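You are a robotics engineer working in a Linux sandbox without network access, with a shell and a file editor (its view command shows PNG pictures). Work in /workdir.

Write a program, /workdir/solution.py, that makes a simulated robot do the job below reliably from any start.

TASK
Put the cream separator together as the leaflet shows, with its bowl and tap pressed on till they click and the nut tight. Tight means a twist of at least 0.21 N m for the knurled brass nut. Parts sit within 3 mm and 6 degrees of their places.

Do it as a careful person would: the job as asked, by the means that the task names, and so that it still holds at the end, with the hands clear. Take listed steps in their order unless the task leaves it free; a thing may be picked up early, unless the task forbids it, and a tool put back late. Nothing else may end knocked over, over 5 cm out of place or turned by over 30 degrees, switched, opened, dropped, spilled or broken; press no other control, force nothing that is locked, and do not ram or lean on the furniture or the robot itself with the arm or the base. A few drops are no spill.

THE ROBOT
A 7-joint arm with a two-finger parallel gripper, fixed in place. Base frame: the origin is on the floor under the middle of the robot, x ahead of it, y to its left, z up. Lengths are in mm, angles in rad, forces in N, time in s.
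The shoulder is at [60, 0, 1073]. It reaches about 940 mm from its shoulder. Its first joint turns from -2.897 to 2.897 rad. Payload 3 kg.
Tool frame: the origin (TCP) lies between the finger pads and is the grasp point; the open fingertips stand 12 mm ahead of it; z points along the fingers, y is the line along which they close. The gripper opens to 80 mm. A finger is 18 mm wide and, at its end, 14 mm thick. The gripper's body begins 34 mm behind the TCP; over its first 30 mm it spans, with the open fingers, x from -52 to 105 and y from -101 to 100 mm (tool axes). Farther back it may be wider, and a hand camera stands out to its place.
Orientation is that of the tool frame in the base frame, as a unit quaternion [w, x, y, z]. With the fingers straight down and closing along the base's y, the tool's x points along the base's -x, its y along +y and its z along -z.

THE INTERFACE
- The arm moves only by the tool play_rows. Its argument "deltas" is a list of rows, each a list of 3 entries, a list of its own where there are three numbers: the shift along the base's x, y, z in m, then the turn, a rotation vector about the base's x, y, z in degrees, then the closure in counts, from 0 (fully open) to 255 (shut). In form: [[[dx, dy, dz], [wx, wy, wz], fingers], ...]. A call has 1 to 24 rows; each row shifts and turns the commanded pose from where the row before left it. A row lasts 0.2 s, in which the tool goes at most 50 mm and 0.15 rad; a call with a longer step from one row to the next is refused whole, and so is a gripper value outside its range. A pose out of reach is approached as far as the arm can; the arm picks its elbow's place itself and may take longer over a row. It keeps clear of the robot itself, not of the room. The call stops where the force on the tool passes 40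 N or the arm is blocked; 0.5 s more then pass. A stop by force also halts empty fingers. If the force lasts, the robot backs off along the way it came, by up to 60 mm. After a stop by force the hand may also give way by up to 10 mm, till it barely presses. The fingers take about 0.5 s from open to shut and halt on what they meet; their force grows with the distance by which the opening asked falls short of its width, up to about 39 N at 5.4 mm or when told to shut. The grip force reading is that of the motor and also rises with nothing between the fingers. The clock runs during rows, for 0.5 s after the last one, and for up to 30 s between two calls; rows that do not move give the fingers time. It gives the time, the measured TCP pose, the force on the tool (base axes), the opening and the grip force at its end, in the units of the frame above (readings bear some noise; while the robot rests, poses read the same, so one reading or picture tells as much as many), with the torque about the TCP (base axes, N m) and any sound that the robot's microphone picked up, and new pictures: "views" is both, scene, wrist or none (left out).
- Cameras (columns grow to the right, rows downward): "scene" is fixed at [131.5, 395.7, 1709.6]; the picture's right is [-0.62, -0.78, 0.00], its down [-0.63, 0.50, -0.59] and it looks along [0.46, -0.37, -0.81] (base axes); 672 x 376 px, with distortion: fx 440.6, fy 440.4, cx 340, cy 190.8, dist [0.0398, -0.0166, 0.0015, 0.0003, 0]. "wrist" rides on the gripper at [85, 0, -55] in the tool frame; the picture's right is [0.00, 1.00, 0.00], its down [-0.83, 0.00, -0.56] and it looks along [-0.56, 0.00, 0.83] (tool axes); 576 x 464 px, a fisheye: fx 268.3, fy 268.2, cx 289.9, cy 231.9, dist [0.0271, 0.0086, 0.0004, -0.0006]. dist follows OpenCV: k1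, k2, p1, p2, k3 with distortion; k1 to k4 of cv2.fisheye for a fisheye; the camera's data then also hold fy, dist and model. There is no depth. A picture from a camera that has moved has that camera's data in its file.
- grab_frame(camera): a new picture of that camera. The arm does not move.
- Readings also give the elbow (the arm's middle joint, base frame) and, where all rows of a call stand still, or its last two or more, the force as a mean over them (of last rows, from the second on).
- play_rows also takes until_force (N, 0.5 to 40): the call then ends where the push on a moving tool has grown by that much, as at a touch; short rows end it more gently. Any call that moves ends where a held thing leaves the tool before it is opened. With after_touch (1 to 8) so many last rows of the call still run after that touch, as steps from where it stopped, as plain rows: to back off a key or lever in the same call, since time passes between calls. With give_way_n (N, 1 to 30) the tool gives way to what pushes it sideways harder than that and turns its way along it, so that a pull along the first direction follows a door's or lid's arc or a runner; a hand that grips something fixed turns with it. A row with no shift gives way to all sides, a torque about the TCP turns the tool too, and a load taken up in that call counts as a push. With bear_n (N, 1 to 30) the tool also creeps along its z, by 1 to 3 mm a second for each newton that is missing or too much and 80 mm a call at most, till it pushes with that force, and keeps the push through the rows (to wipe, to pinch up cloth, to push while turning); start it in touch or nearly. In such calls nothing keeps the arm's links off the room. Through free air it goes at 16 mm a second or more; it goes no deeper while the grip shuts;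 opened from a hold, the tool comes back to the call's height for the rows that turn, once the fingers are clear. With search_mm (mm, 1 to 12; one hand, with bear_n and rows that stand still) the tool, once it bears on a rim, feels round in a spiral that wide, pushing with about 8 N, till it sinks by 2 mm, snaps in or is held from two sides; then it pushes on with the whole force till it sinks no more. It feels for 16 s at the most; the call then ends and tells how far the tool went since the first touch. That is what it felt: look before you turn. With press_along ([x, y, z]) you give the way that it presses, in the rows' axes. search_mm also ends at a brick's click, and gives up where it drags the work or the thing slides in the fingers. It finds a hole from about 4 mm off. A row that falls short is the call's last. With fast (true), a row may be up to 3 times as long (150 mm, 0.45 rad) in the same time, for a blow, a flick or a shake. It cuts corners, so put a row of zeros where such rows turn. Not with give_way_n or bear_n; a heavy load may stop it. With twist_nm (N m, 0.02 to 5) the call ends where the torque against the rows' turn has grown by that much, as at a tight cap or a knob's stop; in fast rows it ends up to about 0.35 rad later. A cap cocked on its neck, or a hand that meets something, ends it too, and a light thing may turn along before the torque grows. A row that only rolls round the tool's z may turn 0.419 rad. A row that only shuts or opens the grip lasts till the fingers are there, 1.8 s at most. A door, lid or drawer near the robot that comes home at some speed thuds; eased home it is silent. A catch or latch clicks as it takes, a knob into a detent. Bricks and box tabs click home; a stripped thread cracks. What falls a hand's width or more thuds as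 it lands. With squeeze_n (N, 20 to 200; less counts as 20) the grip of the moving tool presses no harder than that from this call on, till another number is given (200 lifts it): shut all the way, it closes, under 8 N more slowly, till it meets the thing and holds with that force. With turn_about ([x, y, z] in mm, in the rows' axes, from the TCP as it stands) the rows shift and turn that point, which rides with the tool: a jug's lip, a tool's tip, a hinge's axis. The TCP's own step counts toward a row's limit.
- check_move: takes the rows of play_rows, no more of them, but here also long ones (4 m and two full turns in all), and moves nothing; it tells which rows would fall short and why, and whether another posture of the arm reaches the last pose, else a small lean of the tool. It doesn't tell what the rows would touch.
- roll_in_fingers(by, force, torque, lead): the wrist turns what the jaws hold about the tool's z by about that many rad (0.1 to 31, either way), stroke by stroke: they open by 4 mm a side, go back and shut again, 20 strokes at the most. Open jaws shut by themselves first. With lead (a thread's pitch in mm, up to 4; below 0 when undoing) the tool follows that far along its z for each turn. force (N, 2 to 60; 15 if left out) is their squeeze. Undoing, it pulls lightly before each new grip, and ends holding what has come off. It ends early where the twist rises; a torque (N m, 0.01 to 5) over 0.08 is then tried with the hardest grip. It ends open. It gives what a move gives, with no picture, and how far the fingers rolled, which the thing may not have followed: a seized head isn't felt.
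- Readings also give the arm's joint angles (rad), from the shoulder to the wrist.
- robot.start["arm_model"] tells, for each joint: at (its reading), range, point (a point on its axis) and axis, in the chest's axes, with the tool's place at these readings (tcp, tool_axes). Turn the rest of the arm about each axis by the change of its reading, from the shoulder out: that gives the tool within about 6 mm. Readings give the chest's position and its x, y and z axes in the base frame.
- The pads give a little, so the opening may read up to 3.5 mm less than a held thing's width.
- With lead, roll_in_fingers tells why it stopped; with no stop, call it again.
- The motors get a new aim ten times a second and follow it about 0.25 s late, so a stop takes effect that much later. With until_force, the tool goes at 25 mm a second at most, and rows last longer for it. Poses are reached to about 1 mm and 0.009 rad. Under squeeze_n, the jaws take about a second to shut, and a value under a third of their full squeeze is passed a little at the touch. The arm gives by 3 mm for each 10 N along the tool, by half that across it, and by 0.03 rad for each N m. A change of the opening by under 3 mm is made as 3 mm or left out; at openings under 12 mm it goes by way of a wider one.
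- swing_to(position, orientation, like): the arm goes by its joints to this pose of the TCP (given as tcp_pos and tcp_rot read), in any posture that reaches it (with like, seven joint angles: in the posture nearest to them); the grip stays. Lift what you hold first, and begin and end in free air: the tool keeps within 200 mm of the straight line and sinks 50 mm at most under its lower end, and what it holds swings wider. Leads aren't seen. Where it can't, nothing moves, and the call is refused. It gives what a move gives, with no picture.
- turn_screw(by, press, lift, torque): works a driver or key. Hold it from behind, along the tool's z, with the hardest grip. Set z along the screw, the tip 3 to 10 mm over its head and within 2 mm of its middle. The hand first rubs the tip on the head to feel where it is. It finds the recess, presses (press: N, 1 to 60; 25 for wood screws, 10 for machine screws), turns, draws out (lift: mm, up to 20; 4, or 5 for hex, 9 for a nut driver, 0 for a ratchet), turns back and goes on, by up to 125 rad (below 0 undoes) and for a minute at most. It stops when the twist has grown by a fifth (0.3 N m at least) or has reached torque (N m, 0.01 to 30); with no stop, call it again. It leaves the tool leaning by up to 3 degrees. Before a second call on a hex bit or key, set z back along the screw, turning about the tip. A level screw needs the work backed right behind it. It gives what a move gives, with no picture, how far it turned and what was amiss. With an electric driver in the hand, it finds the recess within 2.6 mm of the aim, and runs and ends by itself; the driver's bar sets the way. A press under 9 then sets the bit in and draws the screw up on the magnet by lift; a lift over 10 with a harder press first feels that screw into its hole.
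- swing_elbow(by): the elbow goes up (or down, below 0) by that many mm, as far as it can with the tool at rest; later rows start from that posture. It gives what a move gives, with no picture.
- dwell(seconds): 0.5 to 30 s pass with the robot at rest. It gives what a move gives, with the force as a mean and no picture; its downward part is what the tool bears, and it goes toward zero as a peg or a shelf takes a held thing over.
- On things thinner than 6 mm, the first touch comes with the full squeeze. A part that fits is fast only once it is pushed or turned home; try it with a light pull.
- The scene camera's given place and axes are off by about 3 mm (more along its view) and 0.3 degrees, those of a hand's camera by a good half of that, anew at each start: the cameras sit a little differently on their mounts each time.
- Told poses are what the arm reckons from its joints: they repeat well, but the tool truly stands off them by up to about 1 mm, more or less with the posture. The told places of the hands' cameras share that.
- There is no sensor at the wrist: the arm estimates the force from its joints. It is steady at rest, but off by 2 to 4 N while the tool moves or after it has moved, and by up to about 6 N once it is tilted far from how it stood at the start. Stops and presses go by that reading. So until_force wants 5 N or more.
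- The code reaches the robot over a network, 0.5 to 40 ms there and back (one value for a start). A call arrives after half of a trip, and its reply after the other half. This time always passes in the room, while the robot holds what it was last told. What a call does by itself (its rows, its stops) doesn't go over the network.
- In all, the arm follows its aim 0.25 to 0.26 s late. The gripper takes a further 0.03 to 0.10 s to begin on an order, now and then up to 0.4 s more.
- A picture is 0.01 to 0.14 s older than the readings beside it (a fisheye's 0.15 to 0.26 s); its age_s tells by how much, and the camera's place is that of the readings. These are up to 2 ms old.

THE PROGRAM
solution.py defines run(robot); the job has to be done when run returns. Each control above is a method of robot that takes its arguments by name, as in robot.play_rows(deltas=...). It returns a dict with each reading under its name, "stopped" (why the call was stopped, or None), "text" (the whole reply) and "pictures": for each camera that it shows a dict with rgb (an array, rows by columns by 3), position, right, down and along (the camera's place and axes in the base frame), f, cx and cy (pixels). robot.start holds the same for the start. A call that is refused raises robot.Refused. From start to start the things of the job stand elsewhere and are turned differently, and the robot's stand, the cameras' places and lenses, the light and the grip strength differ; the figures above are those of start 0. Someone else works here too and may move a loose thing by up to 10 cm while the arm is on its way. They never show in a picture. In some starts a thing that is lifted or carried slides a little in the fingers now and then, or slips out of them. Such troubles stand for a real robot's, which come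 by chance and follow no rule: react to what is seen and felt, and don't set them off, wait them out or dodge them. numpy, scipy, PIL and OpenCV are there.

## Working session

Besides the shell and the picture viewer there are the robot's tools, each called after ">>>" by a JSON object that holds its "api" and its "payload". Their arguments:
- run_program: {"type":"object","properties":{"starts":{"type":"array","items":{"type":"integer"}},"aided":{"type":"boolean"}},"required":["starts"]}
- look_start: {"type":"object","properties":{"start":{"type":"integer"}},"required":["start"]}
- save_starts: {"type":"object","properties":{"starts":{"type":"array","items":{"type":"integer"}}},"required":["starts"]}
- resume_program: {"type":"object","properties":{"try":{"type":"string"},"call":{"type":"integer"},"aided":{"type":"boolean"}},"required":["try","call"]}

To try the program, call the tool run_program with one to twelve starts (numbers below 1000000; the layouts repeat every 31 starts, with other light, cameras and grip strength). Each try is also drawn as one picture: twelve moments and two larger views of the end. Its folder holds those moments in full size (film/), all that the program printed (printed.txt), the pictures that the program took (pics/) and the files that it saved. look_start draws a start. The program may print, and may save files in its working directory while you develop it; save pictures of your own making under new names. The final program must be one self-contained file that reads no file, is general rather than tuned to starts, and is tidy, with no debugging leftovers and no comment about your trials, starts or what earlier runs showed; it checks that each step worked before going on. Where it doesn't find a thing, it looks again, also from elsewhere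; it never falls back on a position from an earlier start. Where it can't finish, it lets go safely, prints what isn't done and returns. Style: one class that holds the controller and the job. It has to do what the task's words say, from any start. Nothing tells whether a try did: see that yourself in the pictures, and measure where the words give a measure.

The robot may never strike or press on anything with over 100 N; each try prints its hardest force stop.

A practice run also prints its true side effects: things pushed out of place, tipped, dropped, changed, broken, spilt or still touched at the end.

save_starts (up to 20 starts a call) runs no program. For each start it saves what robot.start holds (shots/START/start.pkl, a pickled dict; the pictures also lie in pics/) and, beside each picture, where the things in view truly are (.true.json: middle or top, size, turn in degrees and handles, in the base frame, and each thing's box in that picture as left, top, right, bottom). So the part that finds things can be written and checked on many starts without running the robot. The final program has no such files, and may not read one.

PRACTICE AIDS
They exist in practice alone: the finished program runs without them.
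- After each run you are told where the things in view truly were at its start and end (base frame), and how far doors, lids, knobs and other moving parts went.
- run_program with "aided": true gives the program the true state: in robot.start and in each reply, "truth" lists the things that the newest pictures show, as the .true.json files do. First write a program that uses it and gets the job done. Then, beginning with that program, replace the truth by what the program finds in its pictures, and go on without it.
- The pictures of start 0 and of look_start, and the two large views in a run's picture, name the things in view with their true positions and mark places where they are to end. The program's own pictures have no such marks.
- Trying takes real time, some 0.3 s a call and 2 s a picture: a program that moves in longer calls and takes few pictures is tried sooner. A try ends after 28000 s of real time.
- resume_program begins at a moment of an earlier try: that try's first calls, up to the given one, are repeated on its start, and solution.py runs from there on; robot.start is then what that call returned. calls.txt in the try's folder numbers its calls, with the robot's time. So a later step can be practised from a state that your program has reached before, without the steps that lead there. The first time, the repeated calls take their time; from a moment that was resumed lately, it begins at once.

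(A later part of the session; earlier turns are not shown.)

```bash
cd /workdir && ls && wc -l src/*.py && cat src/a_head.py src/b_shapes.py
```

```text
build.py
cal19.py
cal8.py
cal8b.py
cal8c.py
cal8d.py
col.py
dev.py
explore_base.py
geo.py
ikt.py
kin0.py
lay.py
lg.py
lib0.py
pics
runs
sep0.py
shots
solution.py
src
start0
t_ball.py
t_cal.py
t_close.py
t_dbg.py
t_det.py
t_hand.py
t_lay.py
t_leaf.py
t_map.py
t_map2.py
t_n.py
t_plan.py
t_plan2.py
t_plan3.py
t_red.py
t_ring.py
t_sw.py
t_tap.py
t_top.py
t_top2.py
tmp
tools_leaf.py
tools_m.py
tools_t.py
tools_v.py
vf.py
   63 src/a_head.py
  124 src/b_shapes.py
  296 src/c_vision.py
  174 src/d_arm.py
  388 src/e_job.py
   60 src/z_log.py
 1105 total
"""Puts the cream separator together.

The hand camera is calibrated on the stand, and all parts are found by matching their
known shapes to the pictures. Each part is then looked at from close by, picked up with
a grasp that keeps the whole arm clear, measured in the fingers, set down by touch and
checked in a picture. Lengths are in mm and forces in N; tool angles are in degrees.
"""
from types import SimpleNamespace

import cv2
import numpy as np
from scipy.spatial.transform import Rotation

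TABLE = 740.0
UP = np.array([0.0, 0.0, 1.0])
STRETCHED = 0.6                      # the elbow's angle (rad) at which the reach ends
SWIVELS = (0, -0.5, 0.5, -1.0, 1.0)  # angles (rad) of the third joint that are tried
BLOCKED = 1000                       # from this cost on a pose isn't clear


# ---------------------------------------------------------------- geometry

def unit(v):
    return v / (np.linalg.norm(v, axis=-1, keepdims=True) + 1e-12)


def heading(degrees):
    a = np.radians(degrees)
    return np.stack([np.cos(a), np.sin(a), 0 * a], -1)


def wrap(degrees):
    return (degrees + 180) % 360 - 180


def frame(position, yaw=0.0):
    """The 4 x 4 pose of something that stands upright."""
    pose = np.eye(4)
    pose[:3, :3] = Rotation.from_euler("z", yaw, degrees=True).as_matrix()
    pose[:3, 3] = position
    return pose


def placed(pose, points):
    return points @ pose[:3, :3].T + pose[:3, 3]


def raised(pose, height):
    return frame(height * UP) @ pose


def yaw_of(pose):
    return np.degrees(np.arctan2(pose[1, 0], pose[0, 0]))


def tilt_of(pose):
    return np.degrees(np.arccos(np.clip(pose[2, 2], -1, 1)))


def circle(r, z, count):
    return r * heading(np.arange(count) * 360 / count) + z * UP


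# ---------------------------------------------------------------- shapes

# Hues as log(R/G) and log(G/B), less those of the table's wood, and how far they may be off.
HUES = {
    "wood": (0.0, 0.0, 0.09), "plain": (-0.14, -0.15, 0.1), "red": (0.75, 0.0, 0.35),
    "blue": (-0.62, -0.6, 0.35), "yellow": (0.02, 0.75, 0.35), "orange": (0.38, 0.4, 0.22),
    "brass": (0.07, 0.4, 0.25), "black": (-0.08, -0.1, 0.2),
}


def shape(hue, body, rings, patches, sides=(), lines=(), spots=(), stands_at=0.0, sunk=-1.0):
    """A solid of revolution about z, with (r, z) counted from the middle of its foot.

    body is its section, rings are the circles that show as edges, patches the circles
    that show its hue and sides the stretches of the section that give an outline.
    lines and spots are the straight edges and coloured points of what isn't round.
    A part waits stands_at above the table, hidden in a holder up to sunk.
    """
    section = np.zeros((640, 320), np.uint8)
    if body:
        cv2.fillPoly(section, [np.round(2 * np.array(body)).astype(np.int32)], 1)
    return SimpleNamespace(
        hue=hue, body=body, section=section, rings=rings, sides=sides, lines=np.array(lines, float),
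        spots=np.vstack([circle(r, z, 6) for r, z in patches] + list(spots)), stands_at=stands_at, sunk=sunk,
        radius=max((r for r, _ in body), default=0), height=max((z for _, z in body), default=0))


def outline(*corners):
    return [(corners[i - 1], corners[i]) for i in range(len(corners))]


def spout_shape(hue, hole, length):
    return shape(
        hue, [(hole, 22), (56, 8), (56, 0), (60, 6), (60, 26), (57, 26), (57, 11), (hole, 24.5)],
        [(60, 25.7), (57, 25.6), (hole + 0.5, 24.3)], [(48, 15), (hole + 6, 22)],
        lines=[[(66, y, 20), (length - 4, y, 20)] for y in (-10.5, 10.5)],
        spots=[(x, y, 15) for x in (80, 95, 110) for y in (-7, 7)])


SHAPES = {
    "leaflet": shape(
        "plain", [], [], [], lines=outline((0, -207, 2), (0, 207, 2), (138, 207, 270), (138, -207, 270)),
        spots=[(138 * t, y, 270 * t) for t in (0.03, 0.3, 0.6, 0.97) for y in np.linspace(-200, 200, 7)]),
    "can": shape(
        "plain", [(0, 0), (62, 0), (62, 150), (40, 185), (45, 215), (0, 215)], [(62, 0), (45, 215)],
        [(45, 170), (20, 215)], sides=[[(62, 10), (62, 140)], [(60, 153), (42, 182)]]),
    "stand": shape(
        "red", [(0, 0), (44, 0), (32, 60), (50, 96), (60, 127), (57, 127), (49.5, 99.5), (0, 99.5)],
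        [(60, 127), (57.1, 127.2), (49.3, 99.2)], [(58.5, 127), (35, 99.5), (38, 70), (55, 6)],
        lines=outline((65, 75, 4), (-65, 75, 4), (-65, -75, 4), (65, -75, 4))
        + [[(100, y, 23), (165, y, 23)] for y in (-11, 11)]),
    "base": shape(
        "plain", [(0, 0), (37, 0), (37, 6), (30, 7), (11, 24.5), (7.5, 25), (7.5, 72.5), (6.3, 74), (0, 74)],
        [(37, 5.8), (32.7, 6.3), (31, 6.7), (11, 24.5), (7.5, 72.5), (6.3, 74)], [(35, 6), (26, 11), (16, 20), (3, 74)],
        sides=[[(7.5, 28), (7.5, 70)]]),
    "white disc": shape(
        "plain", [(0, 0), (29, 0), (29, 2), (11.5, 21), (0, 21)],
        [(29, 1.3), (11.5, 21), (8.3, 21)], [(26, 5), (20, 12), (14, 18)],
        sides=[[(27, 4.2), (13, 19.4)]], stands_at=29),
    "red disc": shape(
        "red", [(0, 0), (29, 0), (29, 2), (11.5, 20), (11.5, 30), (0, 30)],
        [(29, 1.3), (11.5, 30), (8.3, 30)], [(26, 5), (20, 12), (14, 18)],
        sides=[[(27, 4.2), (13, 19.4)]], stands_at=29),
    "hood": shape(
        "plain", [(0, 0), (35, 0), (35, 26.6), (15.5, 46), (15.5, 58), (0, 58)],
        [(35, 0), (35, 26.6), (15.5, 46), (15.5, 58), (8, 58)], [(30, 31), (21, 40), (12, 58)],
        sides=[[(35, 2), (35, 25)], [(15.5, 48), (15.5, 56)]]),
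    "nut": shape(
        "brass", [(0, 0), (14, 0), (14, 12), (0, 12)],
        [(14, 0), (14, 12), (7.8, 12)], [(11, 12)], sides=[[(14, 2), (14, 10)]]),
    "blue spout": spout_shape("blue", 29, 117),
    "yellow spout": spout_shape("yellow", 18, 130),
    "chamber": shape(
        "plain", [(0, 0), (56, 0), (60, 6), (60, 46), (57, 46), (57, 22), (29, 22), (29, 32.4), (26, 32.4), (26, 22), (0, 22)],
        [(60, 46), (57, 46), (29, 32.4), (26, 32.4)], [(58.5, 46), (43, 22), (15, 22)]),
    "float": shape(
        "orange", [(0, 0), (24, 0), (24, 7.2), (6, 9.5), (6, 21), (0, 22)],
        [(23.8, 1), (23.8, 7.2), (6, 20)], [(20, 8), (11, 9)]),
    "tank": shape(
        "plain", [(0, 0), (58, 0), (60, 8), (92, 37), (98, 91), (94, 91), (88.4, 38), (58, 9.8), (10.5, 9.8), (10.5, 25.7), (0, 25.7)],
        [(100, 91), (94, 91), (88.4, 37.7), (58.2, 9.8), (8.4, 25.7)], [(96, 91), (73, 25), (35, 11)]),
    "tap": shape(
        "black", [(0, 0), (6.8, 0), (6.8, 21), (3.5, 22), (3.5, 89), (11, 90), (11, 105), (8, 108), (0, 108)],
        [(6.8, 1), (10.8, 90), (10.8, 104.7), (8, 107.7)], [(4, 108), (8, 96), (0, 70), (0, 45)],
        sides=[[(6.8, 3), (6.8, 20)], [(3.5, 26), (3.5, 84)], [(10.8, 91), (10.8, 103)]], sunk=22),
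}




def step(kind, seat, entry, tip, opening, width, lowest=None, on=None, turn=None, wall=0.0, roll=0.0, slant=0, squeeze=200):
    """One step of the leaflet; heights are those of the part's foot above the table.

    The part is lined up at entry with the one that it goes on (else with the stand), is
    lowered as far as lowest and ends at seat, turned by turn from the crank if that matters.
    The fingertips take it tip above its foot, pitched by up to slant: across its middle, where
    it is width wide, or by its wall at that radius, rolled to the wall's slope.
    """
    form = SHAPES[kind]
    return SimpleNamespace(
        kind=kind, form=form, seat=seat, entry=entry, lowest=seat - 3 if lowest is None else lowest, on=on, turn=turn,
        tip=tip, opening=opening, width=width, wall=wall, roll=roll, slant=slant, squeeze=squeeze,
        rise=form.height - tip + 35, pose=None, seated=False)


def leaflet_steps():
    disc = dict(entry=186, tip=-6, opening=74, width=57.5, lowest=141, on="base", squeeze=20)
    return [
        step("base", seat=104.5, entry=126, tip=48, opening=40, width=15.5, slant=36),
        *(step("white disc", seat=111.4 + 3.9 * i, **disc) for i in range(5)),
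        step("red disc", seat=131, **disc),
        step("hood", seat=109.4, entry=186, tip=47.5, opening=50, width=29, on="base", slant=36),
        step("nut", seat=167.4, entry=186, tip=1.5, opening=46, width=26, lowest=172, on="base", slant=36),
        step("blue spout", seat=121.7, entry=140, tip=22.5, opening=12, width=2, turn=125, wall=59.5),
        step("yellow spout", seat=142.2, entry=168, tip=18.5, opening=12, width=2, turn=-125, wall=59.5),
        step("chamber", seat=162.1, entry=188, tip=23.4, opening=66, width=57.5),
        step("float", seat=184, entry=204, tip=11, opening=32, width=11, on="chamber", slant=36),
        step("tank", seat=202, entry=220, tip=60.5, opening=30, width=3, wall=93.5, roll=6),
        step("tap", seat=211.8, entry=236, tip=86, opening=44, width=21, on="tank", slant=36),
    ]


# Places to survey the table from: degrees round from the stand, mm short of it, and the hand's turn.
LOOKOUTS = [(32, 120, 0), (-30, 100, 0), (0, 150, 0), (0, 0, 180), (25, 0, 150), (-25, 0, -100), (50, 100, 30)]
```

```bash
cd /workdir && cat src/c_vision.py
```

```text
# ---------------------------------------------------------------- pictures

def project(view, points):
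    offsets = (points - view.position).astype(np.float32)
    x, y, z = (view.axes.astype(np.float32) @ offsets.reshape(-1, 3).T).reshape(3, *offsets.shape[:-1])
    k = view.dist
    if view.fisheye:
        r = np.sqrt(x * x + y * y) + 1e-6
        angle = np.arctan2(r, z)
        s = angle * angle
        scale = angle * (1 + s * (k[0] + s * (k[1] + s * (k[2] + s * k[3])))) / r
        u, v = x * scale, y * scale
    else:
        x, y = (np.clip(c / np.maximum(z, 1), -1.2, 1.2) for c in (x, y))
        s = x * x + y * y
        scale = 1 + s * (k[0] + s * (k[1] + s * k[4]))
        u = x * scale + 2 * k[2] * x * y + k[3] * (s + 2 * x * x)
        v = y * scale + k[2] * (s + 2 * y * y) + 2 * k[3] * x * y
    return np.stack([u * view.fx + view.cx, v * view.fy + view.cy], -1)


def sample(image, pixels, method=cv2.INTER_LINEAR):
    flat = pixels.reshape(-1, 2).astype(np.float32)
    padded = np.pad(flat, ((0, 1024 - len(flat) % 1024), (0, 0))).reshape(-1, 1024, 2)
    values = cv2.remap(image, padded, None, method).reshape(-1, *image.shape[2:])
    return values[:len(flat)].reshape(pixels.shape[:-1] + image.shape[2:])


def make_view(picture):
    """A picture with its camera, its colour gradients and its hues."""
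    rgb = picture["rgb"].astype(np.float32)
    smooth = cv2.GaussianBlur(rgb, (0, 0), 0.7)
    level = cv2.GaussianBlur(rgb.mean(2), (0, 0), 6)[..., None] + 15
    gx, gy = (cv2.Sobel(smooth, cv2.CV_32F, *d, ksize=1) / (2 * level) for d in ((1, 0), (0, 1)))
    xx, yy, xy = (gx * gx).sum(2), (gy * gy).sum(2), (gx * gy).sum(2)
    log = np.log(smooth + 8)
    return SimpleNamespace(
        position=np.array(picture["position"], float),
        axes=np.array([picture["right"], picture["down"], picture["along"]], float),
        fx=float(picture["f"]), fy=float(picture["fy"]), cx=float(picture["cx"]), cy=float(picture["cy"]),
        dist=[float(k) for k in picture["dist"]], fisheye=picture["model"] == "fisheye", gx=gx, gy=gy,
        grain=np.dstack([xx - yy, 2 * xy]) / (xx + yy + 0.045 ** 2)[..., None],
        colour=np.dstack([log[..., 0] - log[..., 1], log[..., 1] - log[..., 2], log[..., 1]]),
        clear=np.ones(rgb.shape[:2], np.float32))


def remount(view, change):
    """Shifts (mm) and turns (rad) a view's camera along and about its own axes."""
    view.position = view.position + change[:3] @ view.axes
    view.axes = Rotation.from_rotvec(change[3:]).as_matrix().T @ view.axes


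def mask_hand(view, tool, opening):
    """Marks the pixels that the hand or the lens's rim takes up."""
    rows, columns = np.indices(view.clear.shape)
    view.clear[np.hypot(columns - view.cx, rows - view.cy) > 1.12 * view.fx] = 0
    edge = project(view, placed(tool, np.array([(23, y, -33) for y in np.linspace(-130, 130, 27)])))
    outlines = [np.vstack([edge, [(edge[-1, 0], 999), (edge[0, 0], 999)]])]
    for side in (-1, 1):
        for low, high in (((13, 0, 14), (-10, 0, 16)), ((-10, 4, 17), (-36, 6, 30))):
            corners = [(x, side * (opening / 2 + y), z) for z, *ys in (low, high) for y in ys for x in (-10.5, 10.5)]
            outlines.append(cv2.convexHull(project(view, placed(tool, np.array(corners))).astype(np.float32)))
    for outline in outlines:
        cv2.fillPoly(view.clear, [outline.round().astype(np.int32)], 0)


def wood_colour(view, around):
    """The table's colour: the commonest one near a place on it."""
    points = np.concatenate([circle(r, 0, 90) for r in range(90, 260, 8)]) + (*around[:2], TABLE)
    pixels = project(view, points)
    colours = sample(view.colour, pixels)[sample(view.clear, pixels) > 0.99]
    wood = np.median(colours, 0)
    for _ in range(4):
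        wood = np.median(colours[np.argsort(np.abs(colours - wood) @ (1, 1, 0.15))[:len(colours) // 2]], 0)
    return wood


def likeness(view, hue, points):
    """How well the picture has that hue at these points (0 to 1), and whether it shows them."""
    pixels = project(view, points)
    colour = sample(view.colour, pixels) - view.wood
    a, b, tolerance = HUES[hue]
    like = np.clip(2 - 2 * np.hypot(colour[..., 0] - a, colour[..., 1] - b) / tolerance * 0.75, 0, 1)
    dark = np.clip((-0.45 - colour[..., 2]) / 0.3, 0, 1)
    if hue == "black":
        like = like * dark
    shown = sample(view.clear, pixels) > 0.99
    return like * shown, shown


def in_sight(form, points, eye):
    """Which points of a shape its own body doesn't hide from the eye (all in its frame)."""
    way = points[:, None] + unit(eye - points)[:, None] * np.arange(3, 2.2 * form.radius + form.height + 4, 1.5)[:, None]
    r = np.minimum(2 * np.hypot(way[..., 0], way[..., 1]) + 1.5, 319).astype(int)
    z = np.minimum(2 * way[..., 2] + 1.5, 639).astype(int)
    return ~((z > 1) & (form.section[np.maximum(z, 0), r] > 0)).any(1)


def edge_points(form, pose, eye, spacing=3.0, above=-1.0):
    """Points on the edges that a shape shows to the eye, and the edges' directions there."""
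    eye = placed(np.linalg.inv(pose), eye)
    points, tangents = [], []
    for r, z in form.rings:
        points.append(circle(r, z, int(np.clip(2 * np.pi * r / spacing, 48 / spacing, 192 / spacing))))
        tangents.append(np.cross(UP, points[-1]) / r)
    lines = list(form.lines)
    for (r0, z0), (r1, z1) in form.sides:
        cosine = (r0 + (r1 - r0) / (z1 - z0) * (eye[2] - z0)) / (np.hypot(*eye[:2]) + 1e-9)
        if abs(cosine) < 0.9:
            for sign in (-1, 1):
                out = heading(np.degrees(np.arctan2(eye[1], eye[0]) + sign * np.arccos(cosine)))
                lines.append((r0 * out + z0 * UP, r1 * out + z1 * UP))
    for a, b in lines:
        points.append(np.linspace(a, b, int(np.clip(np.linalg.norm(b - a) / spacing, 2, 72 / spacing))))
        tangents.append(np.tile(unit(b - a), (len(points[-1]), 1)))
    points, tangents = np.concatenate(points), np.concatenate(tangents)
    keep = in_sight(form, points, eye) & (points[:, 2] >= above)
    return placed(pose, points[keep]), tangents[keep] @ pose[:3, :3].T


def edge_normals(view, points, tangents):
    pixels = project(view, points)
    along = unit(project(view, points + 0.1 * tangents) - pixels)
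    return pixels, np.stack([along[..., 1], -along[..., 0]], -1)


def agreement(view, pixels, normals):
    """Near 1 where the picture has an edge with that normal, near 0 on plain ground."""
    grain = sample(view.grain, pixels)
    nx, ny = normals[..., 0], normals[..., 1]
    return grain[..., 0] * (nx * nx - ny * ny) + grain[..., 1] * 2 * nx * ny


def edge_match(view, form, pose, shifts, spacing, above):
    points, tangents = edge_points(form, pose, view.position, spacing, above)
    pixels, normals = project(view, points + shifts[:, None]), edge_normals(view, points, tangents)[1]
    shown = sample(view.clear, pixels) > 0.99
    return (agreement(view, pixels, normals) * shown).sum(1) / np.maximum(shown.sum(1), 0.6 * len(points) + 1)


def hue_match(view, form, pose, shifts):
    like, shown = likeness(view, form.hue, placed(pose, form.spots) + shifts[:, None])
    return like.sum(1) / np.maximum(shown.sum(1), 0.6 * len(form.spots))


def rating(views, form, pose, shifts=np.zeros((1, 3)), spacing=3.0, above=-1.0):
    """How well the best two views show the shape (0 to 1), for each shift of its pose."""
    ratings = [np.maximum(edge_match(view, form, pose, shifts, spacing, above), 0)
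               * np.minimum(0.1 + 1.5 * hue_match(view, form, pose, shifts), 1) for view in views]
    return np.sort(ratings, 0)[-2:].mean(0)


def best_turn(views, form, position, yaws=range(0, 360, 3)):
    return max((frame(position, yaw) for yaw in yaws), key=lambda pose: rating(views, form, pose, spacing=6)[0])


def search(views, form, tiles, count):
    """The likeliest places of a shape in 90 mm squares round these poses, as (rating, pose)."""
    cells, within = (np.stack(np.meshgrid(steps, steps, [0]), -1).reshape(-1, 3)
                     for steps in (np.arange(-40.5, 45, 9), np.array([-3.0, 0, 3])))
    found = []
    for pose in tiles:
        hues = np.sort([hue_match(view, form, pose, cells @ pose[:3, :3].T) for view in views], 0)[-2:].mean(0)
        shifts = (cells[hues > 0.3][:, None] + within).reshape(-1, 3) @ pose[:3, :3].T
        if len(shifts):
            ratings = rating(views, form, pose, shifts, 8, form.sunk)
            for _ in range(2):
                shift = shifts[ratings.argmax()]
                found.append((ratings.max(), frame(shift) @ pose))
                ratings[np.linalg.norm(shifts - shift, axis=1) < 25] = 0
    return distinct(found, 20)[:count]


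def distinct(found, apart):
    """The (rating, pose) pairs, best first, without those that lie close to a better one."""
    kept = []
    for entry in sorted(found, key=lambda entry: -entry[0]):
        if all(np.linalg.norm((entry[1] - other[1])[:2, 3]) > apart for other in kept):
            kept.append(entry)
    return kept


def fit(views, form, pose, spread, basis=None, above=-1.0, mount_spread=(0,) * 6):
    """Fits a shape to the edges in the views.

    spread says how far the pose may be off along (mm) and about (degrees) the axes of
    basis. With mount_spread the camera's seat is fitted too, and the views are corrected.
    Returns the rating, the pose and the camera's correction.
    """
    basis = frame(pose[:3, 3]) if basis is None else basis
    axes, pivot = basis[:3, :3], basis[:3, 3]
    spread = np.r_[spread, mount_spread] * np.tile([1, 1, 1] + [np.pi / 180] * 3, 2)
    random, moved = np.random.default_rng(0), np.zeros(12)
    for reach in (30, 8, 2, 1.5, 1.5):
        offsets = np.linspace(-reach, reach, 121 if reach > 2 else 17)
        slopes, profiles = [], []
        for view in views:
            points, tangents = edge_points(form, pose, view.position, above=above)
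            pixels, normals = edge_normals(view, points, tangents)
            across = pixels[:, None] + offsets[:, None] * normals[:, None]
            shown = sample(view.clear, across) > 0.99
            pull = np.stack([((project(view, points + 0.1 * e) - pixels) * normals).sum(1) for e in np.eye(3)], 1) / 0.1
            slopes.append(np.hstack([pull @ axes, np.cross(points - pivot, pull) @ axes, -pull @ view.axes.T,
                                     -np.cross(points - view.position, pull) @ view.axes.T]) * spread)
            if reach > 2:
                profiles.append(agreement(view, across, normals[:, None]) * shown)
            else:
                gx, gy = (sample(g, across, cv2.INTER_CUBIC) for g in (view.gx, view.gy))
                strength = np.linalg.norm(gx * normals[:, None, :1] + gy * normals[:, None, 1:], axis=2)
                profiles.append(strength * shown.all(1, keepdims=True))
        slopes, profiles = np.concatenate(slopes), np.concatenate(profiles)
        if len(slopes) < 12:
            break
        step = (best_draw(slopes, profiles, reach, moved, random) if reach > 2
                else least_squares_step(slopes, profiles, offsets, moved))
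        moved += step
        step = step * spread
        change = np.eye(4)
        change[:3, :3] = Rotation.from_rotvec(axes @ step[3:6]).as_matrix()
        change[:3, 3] = pivot + axes @ step[:3] - change[:3, :3] @ pivot
        pose, pivot = change @ pose, pivot + axes @ step[:3]
        for view in views:
            remount(view, step[6:])
    return rating(views, form, pose, above=above)[0], pose, (moved * spread)[6:]


def best_draw(slopes, profiles, reach, moved, random):
    """The step that brings most edge points onto edges, from ever narrower random draws."""
    skip = len(slopes) // 300 + 1
    slopes, profiles = slopes[::skip], np.pad(profiles[::skip], ((0, 0), (1, 1)))
    width = 1.0 if reach > 10 else 0.3
    draws = np.vstack([np.zeros(12), width * random.standard_normal((2500, 12))])
    for _ in range(5):
        index = np.clip(draws @ slopes.T * (60 / reach) + 61.5, 0, 122).astype(int)
        score = profiles[np.arange(len(slopes)), index].mean(1) - 0.002 * ((draws + moved) ** 2).sum(1)
        best = draws[np.argsort(-score)[:25]]
        width *= 0.5
        draws = np.vstack([best, np.repeat(best, 30, 0) + width * random.standard_normal((750, 12))])
    return best[0]


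def least_squares_step(slopes, profiles, offsets, moved):
    """The step that puts the edge points on the nearest peaks of contrast."""
    rows = np.arange(len(profiles))
    before, here, after = profiles[:, :-2], profiles[:, 1:-1], profiles[:, 2:]
    peaks = (here > before) & (here >= after) & (here > 0.02)
    i = (peaks * here * np.exp(-0.5 * (offsets[1:-1] / 1.5) ** 2)).argmax(1)
    a, b, c = before[rows, i], here[rows, i], after[rows, i]
    gaps = offsets[i + 1] + (offsets[1] - offsets[0]) * 0.5 * (a - c) / np.minimum(a - 2 * b + c, -1e-9)
    trust, step = peaks[rows, i] * np.minimum(b / 0.12, 1), np.zeros(12)
    gaps = np.where(trust > 0, gaps, 0)
    for _ in range(5):
        weighted = slopes.T * (trust / (1 + ((gaps - slopes @ step) / 0.5) ** 2))
        step = np.linalg.solve(weighted @ slopes + np.eye(12), weighted @ gaps - moved)
    return step




def red_column(view):
    """Where a red thing of the stand's height and width is on the table, and how well it matches."""
    hue = view.colour[..., 0] - np.median(view.colour[..., 0])
    red = np.clip((hue - 0.27) / 0.25, 0, 1) * (np.abs(view.colour[..., 1] - np.median(view.colour[..., 1])) < 0.3)
    ground = np.stack(np.meshgrid(np.arange(0, 900, 4.0), np.arange(-800, 800, 4.0), [TABLE]), -1)[:, :, 0]
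    spread, match = np.hypot(*np.meshgrid(*[np.arange(-80, 81, 4)] * 2)), 0
    for radius, height in ((65, 6), (40, 70), (60, 127)):
        disc = (spread < radius) / (spread < radius).sum()
        match += cv2.filter2D(sample(red.astype(np.float32), project(view, ground + height * UP)), -1, disc) / 3
    match *= np.linalg.norm(ground[..., :2], axis=2) < 860
    return match.max(), ground.reshape(-1, 3)[match.argmax()]


def refit(views, form, pose, play=3.0):
    """The rating and pose of a part that stands upright near this pose."""
    turns = len(form.lines) > 0
    return fit(views, form, pose, (play, play, 0, 0, 0, play * turns), above=form.sunk)[:2]


def look_for(views, form, stand, count):
    """The likeliest poses of a part anywhere on the table, as (rating, pose)."""
    tiles = [stand @ frame((ahead, left, form.stands_at)) for ahead in range(-230, 300, 90) for left in range(-630, 631, 90)]
    found = search(views, form, tiles, count)
    return [refit(views, form, best_turn(views, form, pose[:3, 3]) if len(form.lines) else pose) for _, pose in found]


def find_leaflet(views, stand):
    shifts = np.array([stand[:3, :3] @ (ahead, left, 0) for ahead in range(-70, 71, 5) for left in range(-180, 181, 6)])
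    poses = [stand @ frame((200, 0, 0), yaw) for yaw in range(-16, 17, 2)]
    ratings = np.array([rating(views, SHAPES["leaflet"], pose, shifts, 6) for pose in poses])
    i, j = np.unravel_index(ratings.argmax(), ratings.shape)
    return frame(shifts[j]) @ poses[i]


def wood_at(views, points):
    """Whether some view shows bare wood at these points of the table."""
    return np.max([likeness(view, "wood", points)[0] for view in views], 0) > 0.5
```

```bash
cd /workdir && cat src/d_arm.py
```

```text
# ---------------------------------------------------------------- arm and room

def tool_pose(position, yaw, pitch=0.0, roll=0.0):
    """Fingers down, closing across the heading yaw; pitch tips them forward and roll to the left."""
    pose = frame(position, yaw)
    pose[:3, :3] = pose[:3, :3] @ Rotation.from_euler("xy", [roll, -pitch], degrees=True).as_matrix() * [-1, 1, -1]
    return pose


def make_arm(start):
    model, chest = start["arm_model"], np.array(start["chest position"])
    tool = frame(chest + model["tcp"])
    tool[:3, :3] = Rotation.from_matrix(np.transpose(model["tool_axes"])).as_matrix()
    return SimpleNamespace(rest=np.array(model["at"]), limits=np.array(model["range"]), tool=tool,
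                           points=chest + model["point"], axes=unit(np.array(model["axis"])))


def forward(arm, joints):
    """The tool's poses and the joints' points and axes, for rows of joint angles."""
    chain = np.tile(np.eye(4), (len(joints), 1, 1))
    link, points, axes = chain.copy(), [], []
    for point, axis, angles in zip(arm.points, arm.axes, (joints - arm.rest).T):
        points.append(chain[:, :3, :3] @ point + chain[:, :3, 3])
        axes.append(chain[:, :3, :3] @ axis)
        link[:, :3, :3] = Rotation.from_rotvec(angles[:, None] * axis).as_matrix()
        link[:, :3, 3] = point - link[:, :3, :3] @ point
        chain = chain @ link
    return chain @ arm.tool, np.stack(points, 1), np.stack(axes, 1)


def postures(arm, poses, swivels, seed=None):
    """Joint angles for these tool poses with the third joint at swivels, and the room (rad) left to their limits."""
    out = poses[:, :3, 3] - arm.points[0]
    bearings, yaws = np.arctan2(out[:, 1], out[:, 0]), np.arctan2(-poses[:, 1, 0], -poses[:, 0, 0])
    joints = np.tile([0, 0.4, 0, 1.9, 0, 0.9, 0] if seed is None else seed, (len(poses), 1))
    joints[:, 2] = swivels
    if seed is None:
        middle = arm.limits[6].mean()
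        joints[:, 0] = bearings - 0.7 * swivels
        joints[:, 6] = middle + np.radians(wrap(np.degrees(bearings - yaws - middle)))
    for _ in range(20):
        tools, points, axes = forward(arm, joints)
        errors = np.hstack([(poses - tools)[:, :3, 3] / 500,
                            np.cross(tools[:, :3, :3], poses[:, :3, :3], axis=1).sum(2) / 2])
        slopes = np.concatenate([np.cross(axes, tools[:, None, :3, 3] - points) / 500, axes], 2)
        slopes[:, 2] = 0
        steps = slopes @ np.linalg.solve(slopes.transpose(0, 2, 1) @ slopes + 1e-3 * np.eye(6), errors[..., None])
        joints += np.clip(steps[..., 0], -0.3, 0.3)
        joints[:, 3] = np.maximum(joints[:, 3], STRETCHED)
    room = np.minimum(joints - arm.limits[:, 0], arm.limits[:, 1] - joints).min(1)
    return joints, np.where(np.abs(errors).max(1) < 2e-3, np.minimum(room, joints[:, 3] - STRETCHED), -1)


def hand_balls():
    """Balls (x, y, z, radius) round the gripper's body and the camera, in the tool frame."""
    return np.array(
        [(0, y, -56, 24) for y in np.linspace(-80, 80, 9)] + [(0, y, -75, 32) for y in np.linspace(-72, 72, 7)]
        + [(-33, 0, -55, 23), (-33, 0, -78, 23), (95, 0, -66, 26), (55, 0, -85, 22), (0, 0, -125, 46)]
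        + [(x, -56, -130, 30) for x in (-12, 12)], float)


def finger_balls(opening):
    return np.array([(x, side * (opening / 2 + y), z, r) for side in (-1, 1)
                     for x, y, z, r in ((-3, 7, 5, 7.5), (3, 7, 5, 7.5), (0, 9, -10, 10), (0, 14, -25, 13))])


def part_balls(form, pose):
    """Balls round a part."""
    r = min(form.radius, form.height / 2, 15)
    points = [circle(form.radius - r, z, int(form.radius / 5)) for z in np.linspace(r, form.height - r, 3)]
    points = placed(pose, np.vstack(points + [form.spots[np.abs(form.spots[:, 0]) > form.radius]]))
    return np.c_[points, np.full(len(points), r)]


def block(pose, low, high, corner=0.0):
    """An obstacle: a box between two corners in the frame pose, with its upright edges rounded."""
    low, high = np.array(low, float), np.array(high, float)
    return SimpleNamespace(inverse=np.linalg.inv(pose @ frame((low + high) / 2)), half=(high - low) / 2, corner=corner)


def post(pose, radius, height):
    return block(pose, (-radius, -radius, 0), (radius, radius, height), radius)


def part_blocks(form, pose):
    blocks = [post(pose, form.radius, form.height)]
    if len(form.lines):
        blocks.append(block(pose, (0, -12, 0), (form.lines[..., 0].max() + 4, 12, form.height)))
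    return blocks


def distances(points, blocks):
    """How far each point lies outside the nearest block."""
    nearest = np.full(points.shape[:-1], 500.0)
    for one in blocks:
        x, y, z = np.moveaxis(np.abs(placed(one.inverse, points)) - one.half + (one.corner, one.corner, 0), -1, 0)
        flat = np.hypot(np.maximum(x, 0), np.maximum(y, 0)) + np.minimum(np.maximum(x, y), 0) - one.corner
        solid = np.hypot(np.maximum(flat, 0), np.maximum(z, 0)) + np.minimum(np.maximum(flat, z), 0)
        nearest = np.minimum(nearest, solid)
    return nearest


def clearances(arm, joints, blocks, tips):
    """For rows of joint angles, the gap that is left beyond a safety margin.

    tips are further balls in the tool frame, which may come close to the table.
    """
    tools, points, axes = forward(arm, joints)
    links = np.array([(260, 0, 60), (320, 0, 60), (384, 0, 60), (60, 85, 40), (120, 85, 40), (180, 85, 40),
                      (0, 85, 55), (0, 0, 58)])
    body = hand_balls() + (0, 0, 0, 6)
    carried = np.vstack([body, tips])
    centres = np.concatenate([
        points[:, 4:5] - links[:, :1] * axes[:, 4:5] + links[:, 1:2] * axes[:, 5:6], points[:, 6:],
        carried[:, :3] @ tools[:, :3, :3].transpose(0, 2, 1) + tools[:, None, :3, 3]], 1)
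    radii = np.r_[links[:, 2] + 12, 62, carried[:, 3]]
    over_table = (centres[..., 2] - TABLE - radii)[:, :len(radii) - len(tips)]
    return np.minimum((distances(centres, blocks) - radii).min(1), over_table.min(1))


def best_postures(arm, poses, blocks, tips, rise=0.0):
    """The best joint angles for each tool pose, and their cost; the tool can also rise from there."""
    swivels = np.repeat(SWIVELS, len(poses))
    poses = np.tile(poses, (len(SWIVELS), 1, 1))
    joints, room = postures(arm, poses, swivels)
    room = np.minimum(room, postures(arm, raised(poses, rise), swivels)[1])
    gaps = np.full(len(poses), -99.0)
    if (room > 0.05).any():
        gaps[room > 0.05] = clearances(arm, joints[room > 0.05], blocks, tips)
    costs = (8 * np.abs(swivels) + 40 * np.maximum(0.4 - room, 0) + np.maximum(20 - gaps, 0) ** 2 / 15
             + np.where(gaps < 0, BLOCKED - 20 * gaps, 0)).reshape(len(SWIVELS), -1)
    best, index = costs.argmin(0), np.arange(costs.shape[1])
    return joints.reshape(len(SWIVELS), -1, 7)[best, index], costs[best, index]


def overhead(arm, pose, joints, height):
    """Joint angles that hold the tool over its pose at that height, drawn in as far as the reach needs."""
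    inward = -unit((pose[:3, 3] - arm.points[0]) * (1, 1, 0))
    poses = np.array([frame(inward * pull) @ raised(pose, height - pose[2, 3]) for pull in range(0, 300, 20)])
    options, room = postures(arm, poses, joints[2], joints)
    return options[np.argmax(np.minimum(room, 0.1) + np.minimum(options[:, 3], STRETCHED + 0.25))]


def route(arm, start, end, blocks, tips):
    """The lowest clear way between two postures: the postures over both ends, and the gap it leaves."""
    ends = np.array([start, end])
    poses = forward(arm, ends)[0]
    wanted = min(15, clearances(arm, ends, blocks, tips).min() - 1)
    options = []
    for height in np.arange(poses[:, 2, 3].max(), 1300, 30):
        over = [overhead(arm, pose, joints, height) for pose, joints in zip(poses, ends)]
        path = np.vstack([np.linspace(start, over[0], 12), np.linspace(*over, 50), np.linspace(over[1], end, 12)])
        options.append((*over, clearances(arm, path, blocks, tips).min() - wanted))
        if options[-1][2] >= 0:
            break
    return max(options, key=lambda option: option[2])


def grasps(part):
    """Tool poses that take a part, and how awkward each one is."""
    poses, costs = [], []
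    for yaw in range(0, 360, 15):
        for pitch in range(-part.slant, part.slant + 1, 12):
            for side in (-1, 1) if part.wall else (0,):
                slant = np.radians(abs(pitch))
                height = part.tip + 12 * np.cos(slant) + 10 * np.sin(slant)
                out = heading(yaw - 90.0 * side)
                if part.turn is not None:
                    spout = part.pose[:3, 0]
                    if out @ spout > 0.75 or heading(float(yaw)) @ spout > 0.35:
                        continue
                poses.append(tool_pose(part.pose[:3, 3] + part.wall * out + height * UP, yaw, pitch, side * part.roll))
                costs.append(abs(pitch) + 20 * (pitch != 0 and part.kind == "nut"))
    return np.array(poses), np.array(costs, float)
```

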